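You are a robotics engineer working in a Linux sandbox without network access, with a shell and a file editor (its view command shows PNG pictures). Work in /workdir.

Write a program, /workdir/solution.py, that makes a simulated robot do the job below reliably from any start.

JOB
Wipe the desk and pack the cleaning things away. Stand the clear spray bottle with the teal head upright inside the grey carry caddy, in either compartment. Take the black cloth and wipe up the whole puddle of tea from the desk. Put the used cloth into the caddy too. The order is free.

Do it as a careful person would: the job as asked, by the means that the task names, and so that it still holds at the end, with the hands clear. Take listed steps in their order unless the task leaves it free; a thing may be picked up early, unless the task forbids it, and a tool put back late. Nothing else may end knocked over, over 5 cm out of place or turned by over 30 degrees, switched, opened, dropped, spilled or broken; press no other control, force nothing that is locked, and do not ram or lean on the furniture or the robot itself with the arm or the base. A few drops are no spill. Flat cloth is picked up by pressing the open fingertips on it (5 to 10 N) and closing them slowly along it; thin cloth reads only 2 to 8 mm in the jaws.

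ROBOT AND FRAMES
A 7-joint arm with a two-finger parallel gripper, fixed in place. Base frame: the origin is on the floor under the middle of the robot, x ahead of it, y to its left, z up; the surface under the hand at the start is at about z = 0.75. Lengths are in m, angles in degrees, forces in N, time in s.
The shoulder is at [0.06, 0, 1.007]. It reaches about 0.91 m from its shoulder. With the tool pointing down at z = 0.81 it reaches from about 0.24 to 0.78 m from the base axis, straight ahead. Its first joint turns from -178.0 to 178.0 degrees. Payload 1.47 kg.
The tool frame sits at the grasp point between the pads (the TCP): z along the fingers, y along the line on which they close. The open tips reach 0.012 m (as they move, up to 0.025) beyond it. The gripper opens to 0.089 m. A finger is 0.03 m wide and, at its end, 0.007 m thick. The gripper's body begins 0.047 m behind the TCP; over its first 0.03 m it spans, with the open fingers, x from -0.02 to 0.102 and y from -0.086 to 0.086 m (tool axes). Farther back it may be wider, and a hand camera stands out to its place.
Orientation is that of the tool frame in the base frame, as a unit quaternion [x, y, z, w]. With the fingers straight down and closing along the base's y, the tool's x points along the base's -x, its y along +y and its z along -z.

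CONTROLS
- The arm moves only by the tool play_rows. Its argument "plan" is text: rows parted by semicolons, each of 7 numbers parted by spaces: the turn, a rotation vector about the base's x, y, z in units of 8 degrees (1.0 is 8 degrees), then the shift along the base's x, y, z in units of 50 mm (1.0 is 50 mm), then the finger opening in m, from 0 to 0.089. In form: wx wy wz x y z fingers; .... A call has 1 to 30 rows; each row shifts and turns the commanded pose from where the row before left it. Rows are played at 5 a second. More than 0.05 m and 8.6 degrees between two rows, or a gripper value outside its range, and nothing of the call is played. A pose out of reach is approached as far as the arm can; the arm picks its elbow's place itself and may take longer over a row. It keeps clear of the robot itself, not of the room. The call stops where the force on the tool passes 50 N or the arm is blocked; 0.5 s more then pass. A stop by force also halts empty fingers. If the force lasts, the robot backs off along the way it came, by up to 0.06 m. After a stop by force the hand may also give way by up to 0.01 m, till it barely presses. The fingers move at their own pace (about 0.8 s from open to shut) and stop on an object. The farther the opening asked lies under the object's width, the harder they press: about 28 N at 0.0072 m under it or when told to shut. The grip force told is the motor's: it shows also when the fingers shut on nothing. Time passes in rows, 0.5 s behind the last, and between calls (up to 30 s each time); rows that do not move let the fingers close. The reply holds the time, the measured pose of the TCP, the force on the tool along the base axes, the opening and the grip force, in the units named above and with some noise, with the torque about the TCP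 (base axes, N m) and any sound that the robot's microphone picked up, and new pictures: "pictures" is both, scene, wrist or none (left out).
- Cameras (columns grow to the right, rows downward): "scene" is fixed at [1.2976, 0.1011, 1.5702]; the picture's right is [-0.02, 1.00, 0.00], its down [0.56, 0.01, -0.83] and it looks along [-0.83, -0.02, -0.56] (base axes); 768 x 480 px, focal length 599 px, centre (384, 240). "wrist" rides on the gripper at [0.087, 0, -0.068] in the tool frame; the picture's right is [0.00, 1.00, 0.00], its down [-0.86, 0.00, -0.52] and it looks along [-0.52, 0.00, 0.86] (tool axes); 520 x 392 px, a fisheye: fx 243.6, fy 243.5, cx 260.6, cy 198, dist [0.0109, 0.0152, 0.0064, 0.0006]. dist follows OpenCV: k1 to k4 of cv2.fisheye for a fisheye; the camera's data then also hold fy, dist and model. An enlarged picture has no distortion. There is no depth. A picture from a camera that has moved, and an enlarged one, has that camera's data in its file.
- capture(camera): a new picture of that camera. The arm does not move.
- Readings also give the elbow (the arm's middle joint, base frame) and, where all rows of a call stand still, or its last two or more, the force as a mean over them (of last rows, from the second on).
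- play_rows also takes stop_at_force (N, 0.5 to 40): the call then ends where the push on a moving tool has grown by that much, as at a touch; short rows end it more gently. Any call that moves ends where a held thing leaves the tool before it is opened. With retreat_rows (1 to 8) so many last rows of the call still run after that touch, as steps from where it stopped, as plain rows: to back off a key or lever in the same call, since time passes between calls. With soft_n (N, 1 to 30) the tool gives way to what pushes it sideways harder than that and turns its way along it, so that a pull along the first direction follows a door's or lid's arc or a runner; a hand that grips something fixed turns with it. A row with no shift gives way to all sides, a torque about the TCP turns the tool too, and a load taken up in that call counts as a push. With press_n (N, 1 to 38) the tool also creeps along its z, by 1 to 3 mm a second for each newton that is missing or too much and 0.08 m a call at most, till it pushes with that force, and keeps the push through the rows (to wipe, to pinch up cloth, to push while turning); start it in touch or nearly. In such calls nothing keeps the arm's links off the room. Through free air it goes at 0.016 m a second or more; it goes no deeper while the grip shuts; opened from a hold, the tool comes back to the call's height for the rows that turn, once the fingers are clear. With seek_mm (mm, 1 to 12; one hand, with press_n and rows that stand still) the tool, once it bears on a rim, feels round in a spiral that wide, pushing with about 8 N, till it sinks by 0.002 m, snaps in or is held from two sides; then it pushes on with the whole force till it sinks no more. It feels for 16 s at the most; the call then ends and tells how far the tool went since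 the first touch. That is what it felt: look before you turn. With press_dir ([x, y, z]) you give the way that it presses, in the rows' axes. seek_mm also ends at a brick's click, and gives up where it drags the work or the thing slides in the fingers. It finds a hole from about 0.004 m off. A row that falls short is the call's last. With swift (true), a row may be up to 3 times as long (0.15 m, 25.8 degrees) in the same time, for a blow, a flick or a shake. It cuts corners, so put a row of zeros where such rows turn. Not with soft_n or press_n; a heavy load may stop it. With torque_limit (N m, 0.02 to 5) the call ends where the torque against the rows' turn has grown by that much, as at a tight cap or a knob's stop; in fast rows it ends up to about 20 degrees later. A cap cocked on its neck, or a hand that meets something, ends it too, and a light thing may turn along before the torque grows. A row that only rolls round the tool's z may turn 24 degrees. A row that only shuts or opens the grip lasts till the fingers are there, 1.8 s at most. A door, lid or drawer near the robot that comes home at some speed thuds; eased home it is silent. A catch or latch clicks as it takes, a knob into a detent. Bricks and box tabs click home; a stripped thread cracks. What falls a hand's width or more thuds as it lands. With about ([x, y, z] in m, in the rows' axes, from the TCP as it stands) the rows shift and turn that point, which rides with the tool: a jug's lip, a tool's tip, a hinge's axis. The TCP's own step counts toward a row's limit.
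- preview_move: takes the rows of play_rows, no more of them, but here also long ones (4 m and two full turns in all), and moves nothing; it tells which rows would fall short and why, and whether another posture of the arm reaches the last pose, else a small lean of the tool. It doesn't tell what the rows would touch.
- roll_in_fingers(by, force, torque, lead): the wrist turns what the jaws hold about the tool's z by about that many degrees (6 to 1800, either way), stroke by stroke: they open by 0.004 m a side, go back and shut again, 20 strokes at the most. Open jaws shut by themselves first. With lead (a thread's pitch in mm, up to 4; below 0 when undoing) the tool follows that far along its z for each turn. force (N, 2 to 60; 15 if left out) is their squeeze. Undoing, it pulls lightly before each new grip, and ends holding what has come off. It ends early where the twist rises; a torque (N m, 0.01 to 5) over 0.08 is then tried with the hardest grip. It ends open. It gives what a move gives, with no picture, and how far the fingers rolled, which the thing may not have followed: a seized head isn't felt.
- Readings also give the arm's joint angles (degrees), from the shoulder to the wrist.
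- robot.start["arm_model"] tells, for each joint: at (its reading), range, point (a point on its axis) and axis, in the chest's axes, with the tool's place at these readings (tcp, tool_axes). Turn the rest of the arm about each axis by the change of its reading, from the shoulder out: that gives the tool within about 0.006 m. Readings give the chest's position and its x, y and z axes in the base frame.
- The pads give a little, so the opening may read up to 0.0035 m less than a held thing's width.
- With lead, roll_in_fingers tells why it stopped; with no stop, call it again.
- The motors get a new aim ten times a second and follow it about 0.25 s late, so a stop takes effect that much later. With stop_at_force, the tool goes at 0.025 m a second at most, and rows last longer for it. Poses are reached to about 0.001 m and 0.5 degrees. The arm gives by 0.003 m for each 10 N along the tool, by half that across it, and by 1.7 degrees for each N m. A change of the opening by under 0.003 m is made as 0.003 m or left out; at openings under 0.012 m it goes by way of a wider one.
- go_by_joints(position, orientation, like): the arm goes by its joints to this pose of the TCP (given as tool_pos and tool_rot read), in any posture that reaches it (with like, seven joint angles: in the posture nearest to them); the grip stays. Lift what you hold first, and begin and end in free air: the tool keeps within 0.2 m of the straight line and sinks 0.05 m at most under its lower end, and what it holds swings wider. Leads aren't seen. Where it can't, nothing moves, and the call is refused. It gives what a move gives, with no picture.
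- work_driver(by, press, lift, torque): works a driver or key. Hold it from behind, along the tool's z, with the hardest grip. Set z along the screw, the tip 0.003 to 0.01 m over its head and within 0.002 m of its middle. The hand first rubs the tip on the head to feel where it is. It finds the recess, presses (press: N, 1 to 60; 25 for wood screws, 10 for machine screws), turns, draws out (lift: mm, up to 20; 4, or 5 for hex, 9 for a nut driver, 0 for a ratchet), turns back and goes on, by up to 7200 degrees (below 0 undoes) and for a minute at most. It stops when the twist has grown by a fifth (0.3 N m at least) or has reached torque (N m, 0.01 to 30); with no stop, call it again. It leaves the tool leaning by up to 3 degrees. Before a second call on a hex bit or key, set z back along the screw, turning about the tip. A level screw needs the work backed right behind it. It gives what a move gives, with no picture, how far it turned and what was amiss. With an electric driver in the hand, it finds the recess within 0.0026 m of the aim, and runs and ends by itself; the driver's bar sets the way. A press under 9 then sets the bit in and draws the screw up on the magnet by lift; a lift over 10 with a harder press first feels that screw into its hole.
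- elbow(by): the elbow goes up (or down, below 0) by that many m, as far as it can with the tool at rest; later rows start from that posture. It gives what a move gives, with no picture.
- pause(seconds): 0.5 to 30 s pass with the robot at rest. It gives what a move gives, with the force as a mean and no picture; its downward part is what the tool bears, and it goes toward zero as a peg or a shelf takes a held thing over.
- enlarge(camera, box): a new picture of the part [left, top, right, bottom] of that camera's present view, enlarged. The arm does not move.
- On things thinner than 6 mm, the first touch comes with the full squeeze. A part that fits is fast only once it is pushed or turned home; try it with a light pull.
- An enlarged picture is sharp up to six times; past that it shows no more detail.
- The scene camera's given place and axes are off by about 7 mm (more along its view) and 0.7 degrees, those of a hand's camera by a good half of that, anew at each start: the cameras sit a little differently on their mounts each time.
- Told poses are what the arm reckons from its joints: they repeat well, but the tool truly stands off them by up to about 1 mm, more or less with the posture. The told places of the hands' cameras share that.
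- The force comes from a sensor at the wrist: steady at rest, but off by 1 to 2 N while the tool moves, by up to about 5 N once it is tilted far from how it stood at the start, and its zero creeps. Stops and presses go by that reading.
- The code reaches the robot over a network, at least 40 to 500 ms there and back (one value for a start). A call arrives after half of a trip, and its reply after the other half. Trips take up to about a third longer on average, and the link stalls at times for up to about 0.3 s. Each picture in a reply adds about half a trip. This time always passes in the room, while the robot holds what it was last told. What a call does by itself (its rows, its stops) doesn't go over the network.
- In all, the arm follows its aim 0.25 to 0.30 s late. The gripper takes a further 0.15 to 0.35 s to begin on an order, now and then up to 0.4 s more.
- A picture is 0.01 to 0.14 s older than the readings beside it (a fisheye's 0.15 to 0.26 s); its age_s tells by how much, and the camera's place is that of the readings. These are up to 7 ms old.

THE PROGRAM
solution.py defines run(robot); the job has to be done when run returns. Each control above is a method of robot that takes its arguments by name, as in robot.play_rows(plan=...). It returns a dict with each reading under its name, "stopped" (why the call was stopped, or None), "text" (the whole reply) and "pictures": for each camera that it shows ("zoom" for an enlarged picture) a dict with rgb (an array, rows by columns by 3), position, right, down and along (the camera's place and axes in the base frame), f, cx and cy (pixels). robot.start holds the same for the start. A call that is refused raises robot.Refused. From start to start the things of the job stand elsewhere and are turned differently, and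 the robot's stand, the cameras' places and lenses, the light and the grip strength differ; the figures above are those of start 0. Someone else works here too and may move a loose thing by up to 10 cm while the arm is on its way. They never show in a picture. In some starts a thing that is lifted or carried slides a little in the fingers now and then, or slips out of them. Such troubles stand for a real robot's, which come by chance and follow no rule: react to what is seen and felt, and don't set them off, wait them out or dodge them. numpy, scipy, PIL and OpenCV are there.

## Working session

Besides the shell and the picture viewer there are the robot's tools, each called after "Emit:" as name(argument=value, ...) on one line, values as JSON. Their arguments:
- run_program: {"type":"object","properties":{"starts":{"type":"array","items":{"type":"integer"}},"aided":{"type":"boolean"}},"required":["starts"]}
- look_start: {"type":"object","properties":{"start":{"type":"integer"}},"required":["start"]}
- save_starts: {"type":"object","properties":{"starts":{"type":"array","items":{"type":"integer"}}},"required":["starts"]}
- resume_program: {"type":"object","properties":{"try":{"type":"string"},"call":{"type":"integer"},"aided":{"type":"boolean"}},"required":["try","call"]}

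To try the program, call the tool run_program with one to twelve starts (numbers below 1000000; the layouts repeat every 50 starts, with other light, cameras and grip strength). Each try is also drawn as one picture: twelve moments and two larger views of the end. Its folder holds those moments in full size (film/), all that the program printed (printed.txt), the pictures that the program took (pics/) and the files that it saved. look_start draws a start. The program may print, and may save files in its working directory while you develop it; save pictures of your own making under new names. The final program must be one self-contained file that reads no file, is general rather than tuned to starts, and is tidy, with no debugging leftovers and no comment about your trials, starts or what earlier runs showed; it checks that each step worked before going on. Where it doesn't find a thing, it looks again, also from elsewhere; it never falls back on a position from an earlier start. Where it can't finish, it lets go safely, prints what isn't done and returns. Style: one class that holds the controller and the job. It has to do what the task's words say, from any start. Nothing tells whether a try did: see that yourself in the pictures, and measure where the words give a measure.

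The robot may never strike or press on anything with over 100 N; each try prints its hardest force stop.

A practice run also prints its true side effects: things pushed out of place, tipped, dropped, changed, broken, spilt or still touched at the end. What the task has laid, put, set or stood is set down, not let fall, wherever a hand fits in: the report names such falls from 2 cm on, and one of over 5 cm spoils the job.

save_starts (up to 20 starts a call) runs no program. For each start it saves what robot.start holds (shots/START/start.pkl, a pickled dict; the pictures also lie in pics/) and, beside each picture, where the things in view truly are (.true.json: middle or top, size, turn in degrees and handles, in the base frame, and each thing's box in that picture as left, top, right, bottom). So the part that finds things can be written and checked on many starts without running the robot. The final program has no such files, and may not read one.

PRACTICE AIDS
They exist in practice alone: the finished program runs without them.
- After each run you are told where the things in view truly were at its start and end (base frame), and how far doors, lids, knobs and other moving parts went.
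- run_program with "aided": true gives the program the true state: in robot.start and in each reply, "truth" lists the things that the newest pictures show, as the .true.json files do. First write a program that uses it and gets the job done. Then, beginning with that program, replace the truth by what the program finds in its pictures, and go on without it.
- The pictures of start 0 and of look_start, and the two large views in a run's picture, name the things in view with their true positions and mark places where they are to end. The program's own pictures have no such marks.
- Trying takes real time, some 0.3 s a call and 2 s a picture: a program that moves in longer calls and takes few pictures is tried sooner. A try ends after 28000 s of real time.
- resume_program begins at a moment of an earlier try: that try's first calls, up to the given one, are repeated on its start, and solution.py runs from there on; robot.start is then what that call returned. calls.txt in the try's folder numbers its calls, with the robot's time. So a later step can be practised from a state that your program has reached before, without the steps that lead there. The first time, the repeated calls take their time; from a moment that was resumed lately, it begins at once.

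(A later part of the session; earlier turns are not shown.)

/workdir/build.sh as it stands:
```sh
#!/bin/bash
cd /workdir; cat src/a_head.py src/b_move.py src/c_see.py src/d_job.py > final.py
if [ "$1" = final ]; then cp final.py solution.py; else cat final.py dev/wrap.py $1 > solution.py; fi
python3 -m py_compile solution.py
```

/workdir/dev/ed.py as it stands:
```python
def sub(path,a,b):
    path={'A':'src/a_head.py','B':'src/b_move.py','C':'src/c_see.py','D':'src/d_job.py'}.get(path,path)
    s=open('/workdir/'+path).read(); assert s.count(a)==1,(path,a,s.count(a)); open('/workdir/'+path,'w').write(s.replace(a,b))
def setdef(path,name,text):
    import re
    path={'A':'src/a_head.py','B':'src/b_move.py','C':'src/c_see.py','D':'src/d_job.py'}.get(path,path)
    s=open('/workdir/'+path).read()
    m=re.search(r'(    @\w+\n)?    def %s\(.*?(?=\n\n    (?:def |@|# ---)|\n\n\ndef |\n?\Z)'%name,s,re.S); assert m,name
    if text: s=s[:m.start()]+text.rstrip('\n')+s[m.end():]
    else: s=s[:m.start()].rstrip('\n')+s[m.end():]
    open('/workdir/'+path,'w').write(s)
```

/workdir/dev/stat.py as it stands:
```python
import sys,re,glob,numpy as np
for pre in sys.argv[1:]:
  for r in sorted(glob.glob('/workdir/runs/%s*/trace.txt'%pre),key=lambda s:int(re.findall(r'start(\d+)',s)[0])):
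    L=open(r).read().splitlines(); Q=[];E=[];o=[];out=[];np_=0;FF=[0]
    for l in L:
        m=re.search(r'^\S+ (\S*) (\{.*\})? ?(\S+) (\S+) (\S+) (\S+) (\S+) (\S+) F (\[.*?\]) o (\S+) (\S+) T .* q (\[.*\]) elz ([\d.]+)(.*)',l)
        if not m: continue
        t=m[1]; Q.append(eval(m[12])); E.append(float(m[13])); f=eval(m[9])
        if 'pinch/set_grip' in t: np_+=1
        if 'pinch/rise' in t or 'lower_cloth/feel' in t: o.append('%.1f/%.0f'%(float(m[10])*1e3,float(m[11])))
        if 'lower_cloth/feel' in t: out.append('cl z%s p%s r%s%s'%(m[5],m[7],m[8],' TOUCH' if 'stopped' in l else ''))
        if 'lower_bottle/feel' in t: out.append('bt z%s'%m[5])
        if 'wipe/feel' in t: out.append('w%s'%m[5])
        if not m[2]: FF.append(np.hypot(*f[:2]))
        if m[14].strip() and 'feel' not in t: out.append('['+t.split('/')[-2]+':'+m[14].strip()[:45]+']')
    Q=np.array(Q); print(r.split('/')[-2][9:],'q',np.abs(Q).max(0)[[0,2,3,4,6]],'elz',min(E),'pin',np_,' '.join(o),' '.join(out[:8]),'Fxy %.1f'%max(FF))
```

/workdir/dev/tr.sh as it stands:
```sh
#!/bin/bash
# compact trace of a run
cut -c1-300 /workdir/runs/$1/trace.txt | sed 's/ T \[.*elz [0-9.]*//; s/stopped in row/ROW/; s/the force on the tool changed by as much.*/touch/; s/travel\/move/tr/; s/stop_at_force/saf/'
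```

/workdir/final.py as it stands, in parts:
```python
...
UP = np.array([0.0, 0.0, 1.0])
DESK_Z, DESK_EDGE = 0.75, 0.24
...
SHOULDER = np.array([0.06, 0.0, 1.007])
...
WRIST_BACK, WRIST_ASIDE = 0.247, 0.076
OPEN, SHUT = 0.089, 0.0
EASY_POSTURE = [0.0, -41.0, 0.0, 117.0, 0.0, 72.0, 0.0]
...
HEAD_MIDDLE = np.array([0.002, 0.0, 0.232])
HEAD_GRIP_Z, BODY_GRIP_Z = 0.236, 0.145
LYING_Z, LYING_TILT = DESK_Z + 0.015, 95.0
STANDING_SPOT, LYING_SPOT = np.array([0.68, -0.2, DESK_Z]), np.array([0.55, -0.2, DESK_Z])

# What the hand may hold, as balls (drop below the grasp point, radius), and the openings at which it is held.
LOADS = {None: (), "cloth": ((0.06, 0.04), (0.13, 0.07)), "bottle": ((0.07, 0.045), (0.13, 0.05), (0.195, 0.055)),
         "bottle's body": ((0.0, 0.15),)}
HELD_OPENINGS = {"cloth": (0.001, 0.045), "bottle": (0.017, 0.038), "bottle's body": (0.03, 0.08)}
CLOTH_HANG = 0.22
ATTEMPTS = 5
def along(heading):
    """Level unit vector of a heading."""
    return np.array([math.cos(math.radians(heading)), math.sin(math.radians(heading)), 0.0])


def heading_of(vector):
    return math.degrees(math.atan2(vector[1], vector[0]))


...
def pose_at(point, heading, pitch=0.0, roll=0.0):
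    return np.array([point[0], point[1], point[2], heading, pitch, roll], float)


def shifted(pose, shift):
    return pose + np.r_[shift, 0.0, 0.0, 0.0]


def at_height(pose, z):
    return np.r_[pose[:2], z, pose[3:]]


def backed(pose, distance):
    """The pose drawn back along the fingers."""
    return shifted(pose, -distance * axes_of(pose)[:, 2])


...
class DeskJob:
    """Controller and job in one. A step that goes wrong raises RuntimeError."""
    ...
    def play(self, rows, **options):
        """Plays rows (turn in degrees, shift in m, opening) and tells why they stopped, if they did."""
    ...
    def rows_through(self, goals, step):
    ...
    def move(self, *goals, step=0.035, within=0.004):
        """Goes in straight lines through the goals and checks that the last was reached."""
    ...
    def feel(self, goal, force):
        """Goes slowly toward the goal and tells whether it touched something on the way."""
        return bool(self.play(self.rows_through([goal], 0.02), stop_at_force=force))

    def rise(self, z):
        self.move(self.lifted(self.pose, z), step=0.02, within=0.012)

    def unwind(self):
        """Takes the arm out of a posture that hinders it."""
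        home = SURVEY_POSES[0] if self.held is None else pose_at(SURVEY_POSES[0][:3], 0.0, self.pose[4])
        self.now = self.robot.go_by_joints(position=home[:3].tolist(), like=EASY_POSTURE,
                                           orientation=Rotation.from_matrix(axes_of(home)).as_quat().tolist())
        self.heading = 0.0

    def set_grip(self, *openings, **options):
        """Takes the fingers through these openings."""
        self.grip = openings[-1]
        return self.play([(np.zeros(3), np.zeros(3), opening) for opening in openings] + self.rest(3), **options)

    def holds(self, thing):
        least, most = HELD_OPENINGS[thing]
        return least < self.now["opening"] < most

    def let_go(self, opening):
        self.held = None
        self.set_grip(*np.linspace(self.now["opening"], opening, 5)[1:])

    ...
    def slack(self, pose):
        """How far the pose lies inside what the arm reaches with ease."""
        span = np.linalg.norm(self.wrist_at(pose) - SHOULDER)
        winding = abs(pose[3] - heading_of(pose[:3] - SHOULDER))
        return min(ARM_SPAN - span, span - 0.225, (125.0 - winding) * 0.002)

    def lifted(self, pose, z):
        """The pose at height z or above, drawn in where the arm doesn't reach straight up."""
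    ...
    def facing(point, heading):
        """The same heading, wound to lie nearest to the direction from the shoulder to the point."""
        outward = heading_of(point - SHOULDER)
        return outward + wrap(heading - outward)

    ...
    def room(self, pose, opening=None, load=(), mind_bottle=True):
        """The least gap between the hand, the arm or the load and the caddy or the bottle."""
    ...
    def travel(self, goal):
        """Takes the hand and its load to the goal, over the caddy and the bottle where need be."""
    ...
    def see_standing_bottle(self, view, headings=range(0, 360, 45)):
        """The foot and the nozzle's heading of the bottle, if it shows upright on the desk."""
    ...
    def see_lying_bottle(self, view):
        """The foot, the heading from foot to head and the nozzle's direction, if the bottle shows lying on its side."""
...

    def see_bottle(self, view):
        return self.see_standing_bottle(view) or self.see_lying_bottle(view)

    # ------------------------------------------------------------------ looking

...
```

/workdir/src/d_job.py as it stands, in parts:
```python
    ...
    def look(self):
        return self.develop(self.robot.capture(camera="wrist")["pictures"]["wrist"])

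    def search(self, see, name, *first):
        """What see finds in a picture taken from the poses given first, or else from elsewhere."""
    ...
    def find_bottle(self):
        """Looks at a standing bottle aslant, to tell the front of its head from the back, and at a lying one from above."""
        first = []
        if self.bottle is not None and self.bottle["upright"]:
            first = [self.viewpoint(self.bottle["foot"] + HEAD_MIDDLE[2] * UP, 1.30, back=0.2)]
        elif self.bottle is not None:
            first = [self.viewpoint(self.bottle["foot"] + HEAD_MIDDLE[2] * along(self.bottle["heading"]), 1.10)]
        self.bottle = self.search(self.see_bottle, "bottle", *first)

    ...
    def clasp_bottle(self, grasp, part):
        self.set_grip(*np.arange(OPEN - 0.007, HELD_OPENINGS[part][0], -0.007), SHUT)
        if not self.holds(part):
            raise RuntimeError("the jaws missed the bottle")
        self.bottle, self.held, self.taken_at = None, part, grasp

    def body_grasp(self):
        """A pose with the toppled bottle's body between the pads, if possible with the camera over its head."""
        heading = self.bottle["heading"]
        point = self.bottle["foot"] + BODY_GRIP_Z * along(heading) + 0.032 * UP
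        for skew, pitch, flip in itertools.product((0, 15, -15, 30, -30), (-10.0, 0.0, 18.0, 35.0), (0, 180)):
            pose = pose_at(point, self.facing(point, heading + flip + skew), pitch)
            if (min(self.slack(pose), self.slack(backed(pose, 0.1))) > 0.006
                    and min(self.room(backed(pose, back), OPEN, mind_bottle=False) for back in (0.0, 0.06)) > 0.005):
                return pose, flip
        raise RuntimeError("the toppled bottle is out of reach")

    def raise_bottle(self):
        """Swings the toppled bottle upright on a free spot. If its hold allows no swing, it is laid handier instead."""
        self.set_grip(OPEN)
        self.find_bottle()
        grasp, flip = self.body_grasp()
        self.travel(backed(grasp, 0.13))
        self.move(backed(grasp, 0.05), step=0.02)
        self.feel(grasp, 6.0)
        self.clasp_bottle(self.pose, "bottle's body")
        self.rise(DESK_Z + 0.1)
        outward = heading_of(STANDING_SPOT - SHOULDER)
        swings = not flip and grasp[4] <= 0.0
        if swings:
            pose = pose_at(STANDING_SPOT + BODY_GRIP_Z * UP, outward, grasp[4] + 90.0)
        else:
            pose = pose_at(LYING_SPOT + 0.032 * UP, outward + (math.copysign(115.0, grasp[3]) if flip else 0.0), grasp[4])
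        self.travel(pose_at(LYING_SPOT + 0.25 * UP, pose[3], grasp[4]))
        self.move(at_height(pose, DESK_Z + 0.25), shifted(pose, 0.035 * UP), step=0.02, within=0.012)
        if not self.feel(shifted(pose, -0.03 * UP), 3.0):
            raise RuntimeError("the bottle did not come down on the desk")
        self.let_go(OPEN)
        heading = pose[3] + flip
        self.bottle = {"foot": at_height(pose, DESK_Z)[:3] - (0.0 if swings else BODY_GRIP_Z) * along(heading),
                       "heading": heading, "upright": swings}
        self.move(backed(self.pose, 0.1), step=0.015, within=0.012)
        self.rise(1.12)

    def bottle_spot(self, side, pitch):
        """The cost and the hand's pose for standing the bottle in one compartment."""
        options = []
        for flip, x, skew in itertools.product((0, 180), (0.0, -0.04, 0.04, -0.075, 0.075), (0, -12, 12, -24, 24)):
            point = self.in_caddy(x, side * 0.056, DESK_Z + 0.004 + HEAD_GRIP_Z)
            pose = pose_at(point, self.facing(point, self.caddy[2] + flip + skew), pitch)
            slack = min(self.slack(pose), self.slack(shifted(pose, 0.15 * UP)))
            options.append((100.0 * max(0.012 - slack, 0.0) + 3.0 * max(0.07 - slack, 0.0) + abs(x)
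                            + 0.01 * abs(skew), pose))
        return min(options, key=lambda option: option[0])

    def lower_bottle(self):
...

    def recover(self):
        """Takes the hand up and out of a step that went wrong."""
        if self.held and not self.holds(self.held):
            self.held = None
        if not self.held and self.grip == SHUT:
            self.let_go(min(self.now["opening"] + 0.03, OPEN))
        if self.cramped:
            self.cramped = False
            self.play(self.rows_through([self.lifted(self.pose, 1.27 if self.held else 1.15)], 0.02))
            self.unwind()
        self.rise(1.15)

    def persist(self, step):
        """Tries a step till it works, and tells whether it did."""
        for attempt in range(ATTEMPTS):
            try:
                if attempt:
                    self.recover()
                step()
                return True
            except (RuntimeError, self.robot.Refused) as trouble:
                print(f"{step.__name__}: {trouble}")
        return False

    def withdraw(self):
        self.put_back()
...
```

```bash
cd /workdir; dev/tr.sh 016_start72 | grep -A22 "clasp_bottle" | head -34; python3 dev/stat.py 016; grep -h "wipe_up/wipe {" runs/016_*/trace.txt | cut -c1-130; for r in 015_start23 016_start72; do grep -A3 clasp runs/$r/trace.txt | head -4 | cut -c1-330; done
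```

```text
125.6 pack_bottle/pick_bottle/clasp_bottle/set_grip  0.761 0.116 0.987 -63 45 0 F [0.5, 0.3, 0.0] o 0.0249 26.0  
127.5 pack_bottle/pick_bottle/move  0.752 0.115 1.066 -63 45 0 F [0.6, -0.3, -0.2] o 0.0 21.8 ROW 7: the held thing left the tool; the commanded pose is now the measured one 
131.0 recover/let_go/set_grip  0.752 0.115 1.066 -63 45 0 F [0.5, -0.5, -0.4] o 0.03 0.0  
132.8 recover/rise/move  0.712 0.108 1.150 -63 45 0 F [0.0, 0.0, -0.2] o 0.03 0.0  
    recover None
136.4 pack_bottle/bottle_packed/find_caddy/search/tr  0.386 0.225 1.206 35 20 -0 F [0.0, -0.1, 0.7] o 0.03 0.1  
  pic 14 pack_bottle/bottle_packed/find_caddy/search/look
    see_caddy [0.433, 0.258, 38.994]
  pic 15 pack_bottle/bottle_packed/look
    see_packed_cloth {-1: 0.0, 0: 0.0, 1: 0.0122}
140.1 pack_bottle/bottle_packed/find_bottle/search/tr  0.420 -0.001 1.250 -0 32 0 F [0.1, -0.2, 0.1] o 0.03 0.1  
  pic 16 pack_bottle/bottle_packed/find_bottle/search/look
    see_standing_bottle [0.75, 0.106, 0.75] -65 fit 0.87
142.8 pack_bottle/pick_bottle/set_grip  0.420 -0.000 1.250 -0 32 0 F [0.1, 0.2, 0.3] o 0.0885 0.1  
146.0 pack_bottle/pick_bottle/tr  0.717 0.177 1.063 -65 45 -0 F [-0.2, -0.2, 0.1] o 0.0885 0.1  
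  pic 17 pack_bottle/pick_bottle/confirm_bottle/look
    see_standing_bottle [0.756, 0.107, 0.75] -62 fit 0.85
148.1 pack_bottle/pick_bottle/move  0.736 0.144 1.029 -63 45 0 F [0.5, 0.0, 0.1] o 0.0885 0.0  
  pic 18 pack_bottle/pick_bottle/confirm_bottle/look
    see_standing_bottle [0.757, 0.105, 0.75] -63 fit 0.83
150.2 pack_bottle/pick_bottle/move  0.757 0.105 0.986 -63 45 0 F [0.6, -0.4, -0.1] o 0.0885 0.1  
  pic 19 pack_bottle/pick_bottle/confirm_bottle/look
    see_standing_bottle [0.755, 0.109, 0.75] -61 fit 0.88
154.5 pack_bottle/pick_bottle/clasp_bottle/set_grip  0.757 0.105 0.986 -63 45 0 F [0.6, -0.2, 0.4] o 0.0249 27.5  
156.6 pack_bottle/pick_bottle/move  0.757 0.105 1.066 -63 45 -0 F [0.3, 0.0, -2.2] o 0.0249 27.0  
160.4 pack_bottle/lower_bottle/go_over_caddy/tr  0.499 0.241 1.235 39 45 0 F [0.6, -0.8, -2.2] o 0.0249 26.9  
  pic 20 pack_bottle/lower_bottle/go_over_caddy/caddy_stayed/look
    see_caddy None
164.2 pack_bottle/lower_bottle/go_over_caddy/find_caddy/search/tr  0.522 0.028 1.206 35 45 -0 F [0.6, -0.2, -2.1] o 0.0249 27.6  
  pic 21 pack_bottle/lower_bottle/go_over_caddy/find_caddy/search/look
    see_caddy [0.435, 0.259, 38.638]
168.0 pack_bottle/lower_bottle/go_over_caddy/tr  0.501 0.239 1.236 39 45 0 F [0.8, -0.4, -2.3] o 0.0249 27.0  
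  pic 22 pack_bottle/lower_bottle/go_over_caddy/caddy_stayed/look
    see_caddy None
23 q [ 40  73 140  70  92] elz 1.13 pin 1 5.6/21 5.6/21 w0.780 cl z0.860 p-0 r-10 bt z0.991 Fxy 1.7
72 q [137 117 148  68 130] elz 1.11 pin 1 6.3/10 6.0/8 w0.785 cl z0.860 p0 r-10 [pick_bottle:stopped in row 7: the held thing left the too] bt z0.990 Fxy 1.2
73 q [ 28  38 141  63  90] elz 1.15 pin 1 4.4/28 4.4/28 w0.787 cl z0.860 p0 r-10 bt z0.991 Fxy 0.8
122 q [ 33  45 148  73 130] elz 1.14 pin 1 6.8/12 3.2/28 w0.787 cl z0.861 p0 r-10 bt z0.991 Fxy 0.8
123 q [ 28  37 141  62  90] elz 1.14 pin 1 3.5/6 3.5/5 w0.782 cl z0.861 p0 r-10 bt z0.991 Fxy 0.6
173 q [ 26  44 140  65  92] elz 1.15 pin 1 6.0/11 5.3/21 w0.783 cl z0.860 p0 r-10 bt z0.990 Fxy 0.6
58.6 wipe_up/wipe {'press_n': 6.0, 'press_dir': [0.0, 0.0, -1.0]} 0.492 -0.029 0.783 60 30 -0 F [-0.9, -0.8, 5.3] o 0.0032 28.0 T 
65.1 wipe_up/wipe {'press_n': 6.0, 'press_dir': [0.0, 0.0, -1.0]} 0.468 0.024 0.783 60 30 -1 F [1.4, -0.6, 6.8] o 0.0032 28.5 T [-
66.7 wipe_up/wipe {'press_n': 6.0, 'press_dir': [0.0, 0.0, -1.0]} 0.455 -0.017 0.783 60 30 -0 F [-0.4, 1.5, 5.6] o 0.0032 27.9 T [
62.1 wipe_up/wipe {'press_n': 6.0, 'press_dir': [0.0, 0.0, -1.0]} 0.538 -0.084 0.780 -15 -0 -0 F [-0.6, -1.4, 6.1] o 0.0035 5.6 T 
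68.8 wipe_up/wipe {'press_n': 6.0, 'press_dir': [0.0, 0.0, -1.0]} 0.514 -0.032 0.780 -15 -0 0 F [1.8, -0.3, 5.9] o 0.0035 5.6 T [0
70.6 wipe_up/wipe {'press_n': 6.0, 'press_dir': [0.0, 0.0, -1.0]} 0.502 -0.072 0.780 -15 -0 0 F [0.2, 2.0, 6.5] o 0.0035 5.4 T [0.
59.6 wipe_up/wipe {'press_n': 6.0, 'press_dir': [0.0, 0.0, -1.0]} 0.536 -0.090 0.778 -15 0 -0 F [-0.8, -1.3, 5.7] o 0.0055 21.3 T 
66.2 wipe_up/wipe {'press_n': 6.0, 'press_dir': [0.0, 0.0, -1.0]} 0.512 -0.036 0.778 -15 1 0 F [1.0, -0.3, 5.5] o 0.0055 21.1 T [-
68.3 wipe_up/wipe {'press_n': 6.0, 'press_dir': [0.0, 0.0, -1.0]} 0.499 -0.079 0.778 -15 0 0 F [-1.2, 1.3, 6.9] o 0.0055 20.7 T [0
57.1 wipe_up/wipe {'press_n': 6.0, 'press_dir': [0.0, 0.0, -1.0]} 0.544 -0.089 0.778 -15 0 -0 F [-0.9, -1.1, 6.2] o 0.0056 21.1 T 
63.8 wipe_up/wipe {'press_n': 6.0, 'press_dir': [0.0, 0.0, -1.0]} 0.521 -0.036 0.778 -15 0 -0 F [1.6, -0.2, 6.5] o 0.0056 20.3 T [
66.0 wipe_up/wipe {'press_n': 6.0, 'press_dir': [0.0, 0.0, -1.0]} 0.508 -0.077 0.778 -15 0 0 F [-0.7, 1.9, 6.8] o 0.0056 21.2 T [0
60.0 wipe_up/wipe {'press_n': 6.0, 'press_dir': [0.0, 0.0, -1.0]} 0.484 -0.041 0.782 60 30 -0 F [-0.3, -2.0, 6.3] o 0.0063 8.4 T [
66.7 wipe_up/wipe {'press_n': 6.0, 'press_dir': [0.0, 0.0, -1.0]} 0.460 0.012 0.782 60 30 -0 F [1.5, -1.3, 5.3] o 0.006 8.8 T [0.0
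68.3 wipe_up/wipe {'press_n': 6.0, 'press_dir': [0.0, 0.0, -1.0]} 0.448 -0.029 0.782 60 30 -0 F [0.3, 1.3, 6.5] o 0.0063 9.1 T [0.
57.7 wipe_up/wipe {'press_n': 6.0, 'press_dir': [0.0, 0.0, -1.0]} 0.540 -0.083 0.783 -15 0 0 F [-0.8, -1.1, 6.0] o 0.0044 27.6 T [
64.3 wipe_up/wipe {'press_n': 6.0, 'press_dir': [0.0, 0.0, -1.0]} 0.516 -0.029 0.783 -15 0 0 F [1.1, -0.3, 5.3] o 0.0044 28.0 T [0
66.0 wipe_up/wipe {'press_n': 6.0, 'press_dir': [0.0, 0.0, -1.0]} 0.504 -0.071 0.782 -15 0 0 F [-0.1, 1.2, 5.8] o 0.0044 27.8 T [0
127.0 pack_bottle/pick_bottle/clasp_bottle/set_grip  0.817 0.067 0.987 -51 45 -0 F [1.1, -0.3, 1.5] o 0.0248 27.7 T [-0.05, 0.02, -0.06] q [0, 53, 35, 53, -74, 75, 89] elz 1.15  
129.2 pack_bottle/pick_bottle/move  0.817 0.067 1.012 -51 45 -0 F [0.1, -0.6, 0.9] o 0.0248 28.2 T [-0.06, -0.01, -0.04] q [0, 52, 35, 50, -73, 77, 86] elz 1.15  
131.2 pack_bottle/lower_bottle/go_over_caddy/travel/move  0.721 0.130 1.067 -19 45 0 F [1.0, 0.8, 0.1] o 0.0 22.2 T [-0.07, 0.1, -0.11] q [-27, 22, 52, 96, -63, 47, 72] elz 1.27 stopped in row 5: the held thing left the tool; the commanded pose is now the measured one 
134.6 recover/let_go/set_grip  0.721 0.130 1.067 -19 45 0 F [0.8, 0.4, -0.2] o 0.0301 0.1 T [-0.05, 0.06, -0.07] q [-27, 22, 52, 96, -63, 47, 72] elz 1.27  
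125.6 pack_bottle/pick_bottle/clasp_bottle/set_grip  0.761 0.116 0.987 -63 45 0 F [0.5, 0.3, 0.0] o 0.0249 26.0 T [-0.02, 0.04, -0.04] q [-128, -64, 112, 56, 15, 70, 73] elz 1.12  
127.5 pack_bottle/pick_bottle/move  0.752 0.115 1.066 -63 45 0 F [0.6, -0.3, -0.2] o 0.0 21.8 T [0.03, 0.06, -0.04] q [-132, -61, 110, 46, 14, 80, 69] elz 1.14 stopped in row 7: the held thing left the tool; the commanded pose is now the measured one 
131.0 recover/let_go/set_grip  0.752 0.115 1.066 -63 45 0 F [0.5, -0.5, -0.4] o 0.03 0.0 T [0.03, 0.05, -0.04] q [-132, -61, 110, 46, 14, 80, 69] elz 1.14  
132.8 recover/rise/move  0.712 0.108 1.150 -63 45 0 F [0.0, 0.0, -0.2] o 0.03 0.0 T [0.0, 0.01, -0.01] q [-128, -54, 105, 47, 12, 86, 64] elz 1.17  
```

```bash
cd /workdir; cat > dev/moved.py <<'E'
import sys,re,glob,numpy as np
for pre in sys.argv[1:]:
  for r in sorted(glob.glob('/workdir/runs/%s*/trace.txt'%pre)):
    T=open(r).read(); out=[]
    b=np.array([eval(x)[:2] for x in re.findall(r'see_standing_bottle (\[.*?\])',T.split('clasp_bottle')[0])])
    c=np.array([eval(x)[:2] for x in re.findall(r'see_cloth (\[.*?\])',T.split('pinch/feel')[0])])
    k=np.array([eval(x)[:2] for x in re.findall(r'see_caddy (\[.*?\])',T)])
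    sp=[np.linalg.norm(x-x[0],axis=1).max() for x in (b,c,k)]
    L=T.splitlines(); fz=[]
    for i,l in enumerate(L):
        if 'clasp_bottle/set_grip' in l:
            prev=[x for x in L[:i] if ' F [' in x][-1]
            fz.append([eval(re.search(r' F (\[.*?\])',x)[1])[2] for x in (prev,l,L[i+1])])
    flag='***' if sp[0]>0.025 or sp[1]>0.04 or sp[2]>0.022 or len(fz)!=1 else ''
    if flag or len(sys.argv)<3: print(r.split('/')[-2],'bottle %.3f cloth %.3f caddy %.3f'%tuple(sp),fz,'None x',T.count('see_caddy None'),flag)
E
python3 dev/moved.py 011 012 015 016; python3 dev/moved.py 015
```

```text
011_start102 bottle 0.543 cloth 0.009 caddy 0.016 [] None x 0 ***
011_start103 bottle 0.491 cloth 0.023 caddy 0.012 [] None x 0 ***
011_start105 bottle 0.530 cloth 0.019 caddy 0.005 [] None x 0 ***
011_start106 bottle 0.396 cloth 0.015 caddy 0.008 [] None x 0 ***
011_start109 bottle 0.474 cloth 0.013 caddy 0.009 [] None x 0 ***
011_start111 bottle 0.448 cloth 0.016 caddy 0.014 [] None x 0 ***
011_start112 bottle 0.354 cloth 0.026 caddy 0.008 [] None x 0 ***
011_start114 bottle 0.408 cloth 0.023 caddy 0.008 [] None x 2 ***
011_start115 bottle 0.487 cloth 0.011 caddy 0.012 [] None x 2 ***
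011_start116 bottle 0.520 cloth 0.026 caddy 0.025 [] None x 0 ***
011_start117 bottle 0.319 cloth 0.024 caddy 0.016 [] None x 0 ***
011_start119 bottle 0.376 cloth 0.015 caddy 0.008 [] None x 0 ***
012_start1000 bottle 0.386 cloth 0.025 caddy 0.012 [] None x 2 ***
012_start100001 bottle 0.360 cloth 0.012 caddy 0.009 [] None x 0 ***
012_start10010 bottle 0.476 cloth 0.020 caddy 0.008 [] None x 0 ***
012_start20013 bottle 0.366 cloth 0.021 caddy 0.013 [] None x 0 ***
012_start2004 bottle 0.488 cloth 0.024 caddy 0.020 [] None x 2 ***
012_start250008 bottle 0.364 cloth 0.023 caddy 0.011 [] None x 1 ***
012_start500012 bottle 0.361 cloth 0.020 caddy 0.013 [] None x 0 ***
012_start50018 bottle 0.357 cloth 0.032 caddy 0.030 [] None x 2 ***
012_start5007 bottle 0.481 cloth 0.013 caddy 0.024 [] None x 0 ***
012_start750017 bottle 0.334 cloth 0.027 caddy 0.026 [] None x 0 ***
012_start999956 bottle 0.399 cloth 0.013 caddy 0.006 [] None x 0 ***
012_start999964 bottle 0.404 cloth 0.020 caddy 0.014 [] None x 0 ***
015_start23 bottle 0.010 cloth 0.019 caddy 0.010 [[-1.5, 1.5, 0.9], [-0.4, -0.4, -3.1]] None x 0 ***
015_start25 bottle 0.009 cloth 0.012 caddy 0.023 [[-0.4, 2.1, -2.9]] None x 0 ***
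016_start72 bottle 0.007 cloth 0.030 caddy 0.004 [[0.0, 0.0, -0.2], [-0.1, 0.4, -2.2]] None x 2 ***
015_start20 bottle 0.006 cloth 0.017 caddy 0.018 [[-0.3, 2.3, -2.6]] None x 2 
015_start21 bottle 0.010 cloth 0.019 caddy 0.004 [[0.3, 0.2, -1.8]] None x 2 
015_start22 bottle 0.005 cloth 0.025 caddy 0.010 [[0.5, 2.9, -1.8]] None x 8 
015_start23 bottle 0.010 cloth 0.019 caddy 0.010 [[-1.5, 1.5, 0.9], [-0.4, -0.4, -3.1]] None x 0 ***
015_start24 bottle 0.011 cloth 0.015 caddy 0.019 [[-0.2, -0.1, -2.8]] None x 2 
015_start25 bottle 0.009 cloth 0.012 caddy 0.023 [[-0.4, 2.1, -2.9]] None x 0 ***
015_start26 bottle 0.011 cloth 0.024 caddy 0.019 [[0.2, 0.1, -2.2]] None x 2 
015_start27 bottle 0.007 cloth 0.011 caddy 0.014 [[0.4, 0.7, -1.8]] None x 0 
015_start28 bottle 0.006 cloth 0.013 caddy 0.010 [[0.0, 0.0, -2.4]] None x 0 
015_start29 bottle 0.004 cloth 0.009 caddy 0.013 [[-0.7, -0.8, -2.9]] None x 2 
015_start30 bottle 0.005 cloth 0.031 caddy 0.010 [[-0.4, -0.4, -3.0]] None x 0 
015_start31 bottle 0.003 cloth 0.017 caddy 0.010 [[0.0, -0.1, -2.3]] None x 0 
```

```bash
cd /workdir; cat > v/x.py <<'E'

def _exp(self):
    self.heading=0.0
    def truth(tag):
        r=self.robot.capture(camera='scene')
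        b=[t for t in r['truth'] if t['name']=='spray bottle']
        print(tag,np.round(self.pose,3),self.now['opening'],self.now['grasp_force'],self.now['ft_force'],[(t['centre'],t['yaw'],t['tilt']) for t in b])
    self.bottle=self.see_lying_bottle(self.look()); print(self.bottle)
    self.set_grip(0.058)
    def plan():
        h=self.bottle['heading']
        return pose_at(self.bottle['foot']+0.192*along(h)+0.022*UP-0.006*at_height(self.bottle['nozzle'],0.0),h,30.0)
    self.travel(backed(plan(),0.10))
    self.bottle=self.see_lying_bottle(self.look()); print(self.bottle)
    g=plan()
    self.move(backed(g,0.05),step=0.015)
    self.look()
    print(self.feel(g,4.0)); self.look(); truth('down')
    self.set_grip(0.05,0.045,0.04,0.035,0.03,SHUT); self.look(); truth('clasped')
    g=self.pose; h=g[3]
    for a in (20,40,60,75):
        self.move(shifted(g,0.19*(math.sin(math.radians(a))*UP-(1-math.cos(math.radians(a)))*along(h))),step=0.015); truth('arc%d'%a)
    self.move(shifted(self.pose,0.04*UP),step=0.015); truth('up'); self.look()
    p=self.pose; p[4]=60; self.move(p,step=0.015); truth('pitch60'); self.look()
DeskJob.run=_exp
E
./build.sh v/x.py
```

```text
(no output)
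```

Emit:
resume_program(try="runs/014_start157", call=56, aided=true)

```text
start 157: the program ran to its end; ended at 205 s after 27 calls; force stops 0; side effects: spray bottle tipped; spray bottle/cap is still touched; spray bottle trigger is still touched; spray bottle was dropped, not set down; spray bottle was let fall 30 cm into its place; picture: runs/017_start157/film.png
truly, at the start (base frame, m): spray bottle middle [0.814, 0.119, 0.85], turned -71.0 degrees; cleaning caddy middle [0.487, 0.473, 0.855], turned 117.0 degrees; cloth middle [0.571, -0.336, 0.752], its own corners [[0.441, -0.14, 0.751], [0.49, -0.154, 0.751], [0.795, -0.361, 0.751], [0.781, -0.278, 0.751]], 54% lying open
truly, at the end (base frame, m): spray bottle middle [0.692, 0.258, 0.924], turned 69.0 degrees; cleaning caddy middle [0.475, 0.487, 0.855], turned 118.0 degrees; cloth middle [0.421, 0.45, 0.79], its own corners [[0.401, 0.391, 0.755], [0.412, 0.423, 0.76], [0.4, 0.405, 0.756], [0.385, 0.415, 0.783]], 12% lying open; spray head middle [0.712, 0.252, 0.951], turned 69.0 degrees; spray trigger middle [0.764, 0.257, 1.015], turned to -0.0 degrees (shut 0.0, open 19.0); spray nozzle middle [0.791, 0.266, 1.046], turned to 0.0 degrees (shut 0.0, open 90.0)
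truly, parts that move: spray nozzle turns from 0 (shut) to 90 (open) degrees: 0 at the start, 0 to 0 on the way, 0 at the end; spray trigger turns from 0 (shut) to 19 (open) degrees: -0 at the start, -0 to -0 on the way, -0 at the end
{'foot': array([0.69546161, 0.26607546, 0.75      ]), 'heading': np.float64(-29.883279317012892), 'upright': False, 'nozzle': array([ 4.98234731e-01,  8.67042186e-01, -2.21199658e-16]), 'fit': np.float64(0.9399322271347046)}
{'foot': array([0.69389969, 0.26190938, 0.75      ]), 'heading': np.float64(-29.207977103871542), 'upright': False, 'nozzle': array([ 4.87981188e-01,  8.72854146e-01, -2.21199658e-16]), 'fit': np.float64(0.9380344748497009)}
False
down [  0.85    0.167   0.785 -28.907  30.089  -0.146] 0.0576 0.0 [-1.3, -0.1, 0.2] [([0.781, 0.216, 0.777], 62.0, 95)]
clasped [  0.851   0.167   0.786 -29.022  30.134   0.137] 0.0348 26.8 [-1.8, -0.1, 0.9] [([0.779, 0.213, 0.777], 58.0, 95)]
arc20 [  0.841   0.173   0.851 -28.878  29.819  -0.1  ] 0.0345 25.5 [-1.8, -0.1, -1.2] [([0.772, 0.215, 0.806], 62.0, 73)]
arc40 [  0.812   0.188   0.907 -29.052  30.293   0.54 ] 0.0345 25.1 [-1.5, -0.4, -1.3] [([0.744, 0.229, 0.857], 64.0, 69)]
arc60 [  0.768   0.213   0.95  -29.282  30.231  -0.131] 0.0339 25.5 [-1.8, -0.1, -1.7] [([0.699, 0.254, 0.899], 63.0, 69)]
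arc75 [  0.727   0.235   0.968 -28.763  29.851   0.236] 0.0339 25.9 [-1.8, -0.3, -1.7] [([0.659, 0.276, 0.918], 64.0, 69)]
up [  0.728   0.235   1.009 -28.763  29.851   0.236] 0.0339 25.4 [-1.9, -0.2, -1.5] [([0.66, 0.276, 0.958], 64.0, 69)]
pitch60 [  0.728   0.236   1.009 -28.941  60.319   0.311] 0.0339 25.1 [-3.2, -0.2, -1.0] [([0.692, 0.258, 0.924], 69.0, 39)]
```

```bash
cd /workdir/dev; cat > e.py <<'E'
from ed import *
sub('A','HEAD_GRIP_Z, BODY_GRIP_Z = 0.236, 0.145','HEAD_GRIP_Z, COLLAR_Z = 0.236, 0.192\nBODY_HALF_DEPTH = 0.024')
sub('A','''STANDING_SPOT, LYING_SPOT = np.array([0.68, -0.2, DESK_Z]), np.array([0.55, -0.2, DESK_Z])
''','''FREE_SPOT = np.array([0.66, -0.2, DESK_Z])
''')
sub('A','''"bottle's body": ((0.0, 0.15),)}''','''"toppled bottle": ((0.03, 0.18),)}''')
sub('A','''"bottle's body": (0.03, 0.08)}''','''"toppled bottle": (0.02, 0.045)}''')
sub('A','''        self.cramped = False
''','''        self.troubled = self.cramped = False
''')
sub('B','''            if self.held and not self.holds(self.held):
                raise RuntimeError(f"the {self.held} slipped out of the fingers")
''','''            if self.held and not self.holds(self.held):
                lost, self.held = self.held, None
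                raise RuntimeError(f"the {lost} slipped out of the fingers")
''')
setdef('C','see_bottle','''    def see_bottle(self, view):
        found = filter(None, (self.see_standing_bottle(view), self.see_lying_bottle(view)))
        return max(found, key=lambda bottle: bottle["fit"], default=None)
''')
sub('D','''        self.set_grip(*np.arange(OPEN - 0.007, HELD_OPENINGS[part][0], -0.007), SHUT)''','''        self.set_grip(*np.arange(self.grip - 0.007, HELD_OPENINGS[part][0], -0.007), SHUT)''')
sub('D','''    def body_grasp(self):''','''    def collar_grasp(self):''')
setdef('D','collar_grasp','''    def collar_grasp(self):
        """A pose with the toppled bottle's collar between the pads, clear of the trigger, and whether it is reversed."""
        heading = self.bottle["heading"]
        point = self.bottle["foot"] + COLLAR_Z * along(heading) - 0.006 * self.bottle["nozzle"] + 0.031 * UP
        for pitch, flip, roll in sorted(itertools.product((0.0, 15.0, 30.0, 45.0), (0, 180), (0.0, 15.0, -15.0)),
                                        key=lambda option: option[0] + 0.1 * option[1] + 3.0 * abs(option[2])):
            pose = pose_at(point, self.facing(point, heading + flip), pitch, roll)
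            if (min(self.slack(pose), self.slack(backed(pose, 0.1))) > 0.01
                    and min(self.room(backed(pose, back), COLLAR_OPENING, mind_bottle=False) for back in (0.0, 0.06)) > 0.005):
                return pose, bool(flip)
        raise RuntimeError("the toppled bottle is out of reach")
''')
setdef('D','raise_bottle','''    def raise_bottle(self):
        """Takes the toppled bottle to a free spot and stands it up there, or lays it handier for the next try."""
        self.set_grip(COLLAR_OPENING)
        self.find_bottle()
        if self.bottle["upright"]:
            return
        grasp, reverse = self.collar_grasp()
        self.travel(backed(grasp, 0.12))
        self.move(backed(grasp, 0.04), step=0.02)
        if self.feel(grasp, 4.0) and self.pose[2] > grasp[2] + 0.008:
            raise RuntimeError("the fingers did not get round the bottle's collar")
        self.clasp_bottle(self.pose, "toppled bottle")
        self.rise(DESK_Z + 0.26)
        heading = heading_of(FREE_SPOT - SHOULDER) + (math.copysign(115.0, grasp[3]) if reverse else 0.0)
        pose = pose_at(FREE_SPOT + 0.26 * UP, heading, *grasp[4:])
        self.travel(pose)
        if reverse or grasp[4] > 15.0 or grasp[5]:
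            self.feel(at_height(pose, grasp[2]), 12.0)
            self.let_go(COLLAR_OPENING)
        else:
            self.swing_upright(pose)
        self.rise(1.12)

    def swing_upright(self, pose):
        """Tilts the hand till the bottle hangs straight and sets it down. The bottle sags in the
        jaws, so half way the height at which its foot touches tells how much tilt is left."""
        pose[4] += 40.0
        self.move(pose, step=0.02, within=0.012)
        self.feel(at_height(pose, DESK_Z + 0.1), 2.5)
        share = min((self.pose[2] - DESK_Z) / math.hypot(COLLAR_Z, BODY_HALF_DEPTH), 1.0)
        upright = pose.copy()
        upright[4] += math.degrees(math.acos(share) + math.atan2(BODY_HALF_DEPTH, COLLAR_Z))
        self.move(pose, upright, step=0.02, within=0.012)
        if not self.feel(at_height(upright, DESK_Z + COLLAR_Z - 0.03), 2.5):
            raise RuntimeError("the bottle did not come down on the desk")
        self.let_go(COLLAR_OPENING)
        self.move(shifted(self.pose, -0.08 * along(pose[3])), step=0.015, within=0.012)
''')
sub('A','OPEN, SHUT = 0.089, 0.0','OPEN, COLLAR_OPENING, SHUT = 0.089, 0.057, 0.0')
setdef('D','recover','''    def recover(self):
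        """Takes the hand up and out of a step that went wrong."""
        if not self.held and self.grip == SHUT:
            self.let_go(min(self.now["opening"] + 0.03, OPEN))
        if self.cramped:
            self.cramped = False
            self.play(self.rows_through([self.lifted(self.pose, 1.27 if self.held else 1.15)], 0.02))
            self.unwind()
        self.rise(1.15)
        self.troubled = False
''')
setdef('D','persist','''    def persist(self, step):
        """Tries a step till it works, and tells whether it did."""
        for _ in range(ATTEMPTS):
            try:
                if self.troubled:
                    self.recover()
                step()
                return True
            except (RuntimeError, self.robot.Refused) as trouble:
                print(f"{step.__name__}: {trouble}")
                self.troubled = True
        return False
''')
E
python3 e.py; cd ..; cat > v/x.py <<'E'

def _exp(self):
    self.heading=0.0
    self.grip=min(self.now['opening'],OPEN)
    self.persist(self.pack_bottle); self.persist(self.withdraw)
DeskJob.run=_exp
E
./build.sh v/x.py; for r in 014_start163 014_start153 013_start157 013_start163 013_start153 013_start151; do echo $r; cat runs/$r/printed.txt | head -4; grep -m1 -A8 FAULT runs/$r/trace.txt | cut -c1-150 | grep "recover/rise\|TRUTH spray"; done; grep -n "" runs/014_start163/calls.txt | sed -n '44,54p';  grep -n "" runs/014_start153/calls.txt | sed -n '44,58p'
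```

```text
014_start163
FAULT drop lower_bottle 8
pack_bottle: the bottle slipped out of the fingers
pack_bottle: the bottle's body slipped out of the fingers
pack_bottle: the bottle's body slipped out of the fingers
120.7 recover/rise/move  0.684 0.015 1.240 -21 45 -0 F [0.3, -0.1, 0.1] o 0.0304 0.1 T [0.03, 0.05, 0.01] q [17, 2, -10, 89, -25, 50, 36] elz 1.30  
    TRUTH spray bottle [0.846, 0.07, 0.777] -76.0 95 None
014_start153
FAULT drop lower_bottle 6
pack_bottle: the bottle slipped out of the fingers
pack_bottle: the bottle was not found
pack_bottle: the bottle was not found
138.1 recover/rise/move  0.642 0.060 1.172 -42 45 0 F [0.2, 0.2, 0.2] o 0.0305 0.1 T [-0.02, -0.02, -0.02] q [5, 2, 14, 95, -44, 64, 74] elz 1.30  
    TRUTH spray bottle [0.596, -0.092, 0.777] -14.0 95 None
013_start157
FAULT drop lower_bottle 8
pack_bottle: the bottle slipped out of the fingers
pack_bottle: the bottle is out of reach
pack_bottle: the bottle is out of reach
149.8 recover/rise/move  0.611 0.313 1.238 55 45 0 F [-1.3, 1.3, -0.6] o 0.03 0.1 T [-0.09, -0.14, -0.2] q [-32, 10, 62, 85, 16, 50, -35] elz 1.29  
    TRUTH spray bottle [0.766, 0.188, 0.777] 44.0 95 None
013_start163
FAULT drop lower_bottle 8
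pack_bottle: the bottle slipped out of the fingers
pack_bottle: the toppled bottle is out of reach
pack_bottle: the toppled bottle is out of reach
123.8 recover/rise/move  0.684 0.016 1.240 -20 45 0 F [0.0, -0.2, 0.0] o 0.03 0.0 T [0.03, 0.0, 0.03] q [16, 2, -9, 89, -24, 50, 36] elz 1.30  
    TRUTH spray bottle [0.767, -0.124, 0.777] 48.0 95 None
013_start153
FAULT drop lower_bottle 2
pack_bottle: the bottle slipped out of the fingers
pack_bottle: the toppled bottle is out of reach
pack_bottle: the toppled bottle is out of reach
140.6 recover/rise/move  0.713 0.068 1.150 -56 45 -0 F [0.1, 0.0, 0.3] o 0.03 0.1 T [0.02, -0.03, 0.01] q [16, 26, 6, 66, -47, 80, 82] elz 1.25  
    TRUTH spray bottle [0.796, -0.062, 0.805] -56.0 86 None
013_start151
pack_cloth: the cloth doesn't lie wholly in a compartment
pack_cloth: there is no room to take the cloth
pack_cloth: there is no room to take the cloth
pack_cloth: there is no room to take the cloth
211.4 recover/rise/move  0.639 0.208 1.152 19 45 0 F [-0.3, 0.1, -0.1] o 0.03 0.2 T [-0.01, -0.04, -0.02] q [-23, -4, 41, 111, 5, 27, -3] elz 1.30  
    TRUTH spray bottle [0.683, 0.357, 0.777] -19.0 95 None
44:44 110.3 s play_rows
45:45 111.8 s play_rows
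46:46 116.7 s play_rows
47:47 119.7 s play_rows
48:48 120.7 s play_rows
49:49 123.1 s play_rows
50:50 123.2 s capture
51:51 124.1 s capture
52:52 126.2 s play_rows
53:53 126.3 s capture
54:54 129.4 s play_rows
44:44 127.1 s play_rows
45:45 128.9 s play_rows
46:46 133.7 s play_rows
47:47 136.7 s play_rows
48:48 138.1 s play_rows
49:49 141.7 s play_rows
50:50 142.1 s capture
51:51 143.4 s capture
52:52 146.6 s play_rows
53:53 147.0 s capture
54:54 150.6 s play_rows
55:55 153.6 s play_rows
56:56 154.0 s capture
57:57 158.5 s play_rows
58:58 160.5 s play_rowsTraceback (most recent call last):
  File "/workdir/dev/e.py", line 8, in <module>
    sub('A','''        self.cramped = False
    ~~~^^^^^^^^^^^^^^^^^^^^^^^^^^^^^^^^^^^^
    ''','''        self.troubled = self.cramped = False
    ^^^^^^^^^^^^^^^^^^^^^^^^^^^^^^^^^^^^^^^^^^^^^^^^^^^
    ''')
    ^^^^
  File "/workdir/dev/ed.py", line 3, in sub
    s=open('/workdir/'+path).read(); assert s.count(a)==1,(path,a,s.count(a)); open('/workdir/'+path,'w').write(s.replace(a,b))
                                            ^^^^^^^^^^^^^
AssertionError: ('src/a_head.py', '        self.cramped = False\n', 0)
```

Emit:
resume_program(try="runs/014_start157", call=56, aided=true)

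```text
start 157: the program ran to its end; ended at 183 s after 8 calls; force stops 0; side effects: spray bottle tipped; spray bottle was dropped, not set down; picture: runs/018_start157/film.png
truly, at the start (base frame, m): spray bottle middle [0.814, 0.119, 0.85], turned -71.0 degrees; cleaning caddy middle [0.487, 0.473, 0.855], turned 117.0 degrees; cloth middle [0.571, -0.336, 0.752], its own corners [[0.441, -0.14, 0.751], [0.49, -0.154, 0.751], [0.795, -0.361, 0.751], [0.781, -0.278, 0.751]], 54% lying open
truly, at the end (base frame, m): spray bottle middle [0.78, 0.215, 0.777], turned 61.0 degrees; cleaning caddy middle [0.487, 0.473, 0.855], turned 117.0 degrees; cloth middle [0.432, 0.437, 0.791], its own corners [[0.411, 0.378, 0.755], [0.422, 0.41, 0.76], [0.41, 0.392, 0.756], [0.395, 0.403, 0.784]], 12% lying open; spray head middle [0.813, 0.203, 0.774], turned 61.0 degrees; spray trigger middle [0.894, 0.194, 0.767], turned to -0.0 degrees (shut 0.0, open 19.0); spray nozzle middle [0.936, 0.198, 0.763], turned to 0.0 degrees (shut 0.0, open 90.0)
truly, parts that move: spray trigger turns from 0 (shut) to 19 (open) degrees: -0 at the start, -0 to -0 on the way, -0 at the end; spray nozzle turns from 0 (shut) to 90 (open) degrees: 0 at the start, 0 to 0 on the way, 0 at the end
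EXC NameError("name 'BODY_GRIP_Z' is not defined")
```

```bash
cd /workdir/dev; grep -n "cramped = False" ../src/*.py; python3 - <<'E'
s=open('e.py').read()
i=s.index("sub('A','''        self.cramped")
s="from ed import *\n"+s[i:].replace("sub('A','''        self.cramped","sub('B','''        self.cramped",1)
open('e.py','w').write(s)
E
python3 e.py && cd .. && ./build.sh v/x.py; python3 -m pyflakes final.py 2>&1 | head
```

```text
../src/b_move.py:8:        self.cramped = False
../src/d_job.py:416:            self.cramped = False
python3.13: No module named pyflakes
```

Emit:
resume_program(try="runs/014_start157", call=56, aided=true)

```text
start 157: the program ran to its end; ended at 384 s after 82 calls; force stops 0; side effects: none; picture: runs/019_start157/film.png
truly, at the start (base frame, m): spray bottle middle [0.814, 0.119, 0.85], turned -71.0 degrees; cleaning caddy middle [0.487, 0.473, 0.855], turned 117.0 degrees; cloth middle [0.571, -0.336, 0.752], its own corners [[0.441, -0.14, 0.751], [0.49, -0.154, 0.751], [0.795, -0.361, 0.751], [0.781, -0.278, 0.751]], 54% lying open
truly, at the end (base frame, m): spray bottle middle [0.53, 0.499, 0.854], turned 105.0 degrees; cleaning caddy middle [0.487, 0.473, 0.855], turned 117.0 degrees; cloth middle [0.432, 0.437, 0.791], its own corners [[0.411, 0.378, 0.755], [0.422, 0.41, 0.76], [0.41, 0.392, 0.756], [0.395, 0.403, 0.784]], 12% lying open
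truly, parts that move: spray trigger turns from 0 (shut) to 19 (open) degrees: -0 at the start, -0 to -0 on the way, -0 at the end; spray nozzle turns from 0 (shut) to 90 (open) degrees: 0 at the start, 0 to 0 on the way, 0 at the end
pack_bottle: the arm fell short of a pose
```

Emit:
resume_program(try="runs/014_start163", call=48, aided=true)

```text
start 163: the program ran to its end; ended at 188 s after 42 calls; force stops 0; side effects: spray bottle tipped; spray bottle was dropped, not set down; spray bottle was let fall 32 cm into its place; picture: runs/020_start163/film.png
truly, at the start (base frame, m): spray bottle middle [0.764, 0.019, 0.85], turned -71.0 degrees; cleaning caddy middle [0.538, 0.248, 0.855], turned 1.0 degrees; cloth middle [0.521, -0.436, 0.752], its own corners [[0.39, -0.24, 0.751], [0.44, -0.254, 0.751], [0.745, -0.461, 0.751], [0.731, -0.378, 0.751]], 54% lying open
truly, at the end (base frame, m): spray bottle middle [0.846, 0.07, 0.777], turned -76.0 degrees; cleaning caddy middle [0.538, 0.248, 0.855], turned 1.0 degrees; cloth middle [0.533, 0.193, 0.784], its own corners [[0.472, 0.235, 0.757], [0.519, 0.196, 0.761], [0.609, 0.242, 0.755], [0.551, 0.214, 0.755]], 11% lying open
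truly, parts that move: spray nozzle turns from 0 (shut) to 90 (open) degrees: 0 at the start, 0 to 0 on the way, 0 at the end; spray trigger turns from 0 (shut) to 19 (open) degrees: -0 at the start, -0 to -0 on the way, -0 at the end
pack_bottle: the toppled bottle is out of reach
pack_bottle: the toppled bottle is out of reach
pack_bottle: the toppled bottle is out of reach
pack_bottle: the toppled bottle is out of reach
pack_bottle: the toppled bottle is out of reach
```

Emit:
resume_program(try="runs/014_start153", call=48, aided=true)

```text
start 153: the program ran to its end; ended at 261 s after 47 calls; force stops 0; side effects: none; picture: runs/021_start153/film.png
truly, at the start (base frame, m): spray bottle middle [0.764, 0.069, 0.85], turned -71.0 degrees; cleaning caddy middle [0.397, 0.314, 0.855], turned -146.0 degrees; cloth middle [0.521, -0.386, 0.752], its own corners [[0.391, -0.19, 0.751], [0.44, -0.204, 0.751], [0.745, -0.411, 0.751], [0.731, -0.328, 0.751]], 54% lying open
truly, at the end (base frame, m): spray bottle middle [0.398, 0.385, 0.854], turned 35.0 degrees; cleaning caddy middle [0.397, 0.314, 0.855], turned -146.0 degrees; cloth middle [0.426, 0.262, 0.787], its own corners [[0.363, 0.242, 0.755], [0.359, 0.264, 0.755], [0.423, 0.301, 0.755], [0.41, 0.28, 0.755]], 10% lying open
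truly, parts that move: spray nozzle turns from 0 (shut) to 90 (open) degrees: 0 at the start, 0 to 0.5 on the way, 0.5 at the end; spray trigger turns from 0 (shut) to 19 (open) degrees: -0 at the start, -0 to -0 on the way, -0 at the end
```

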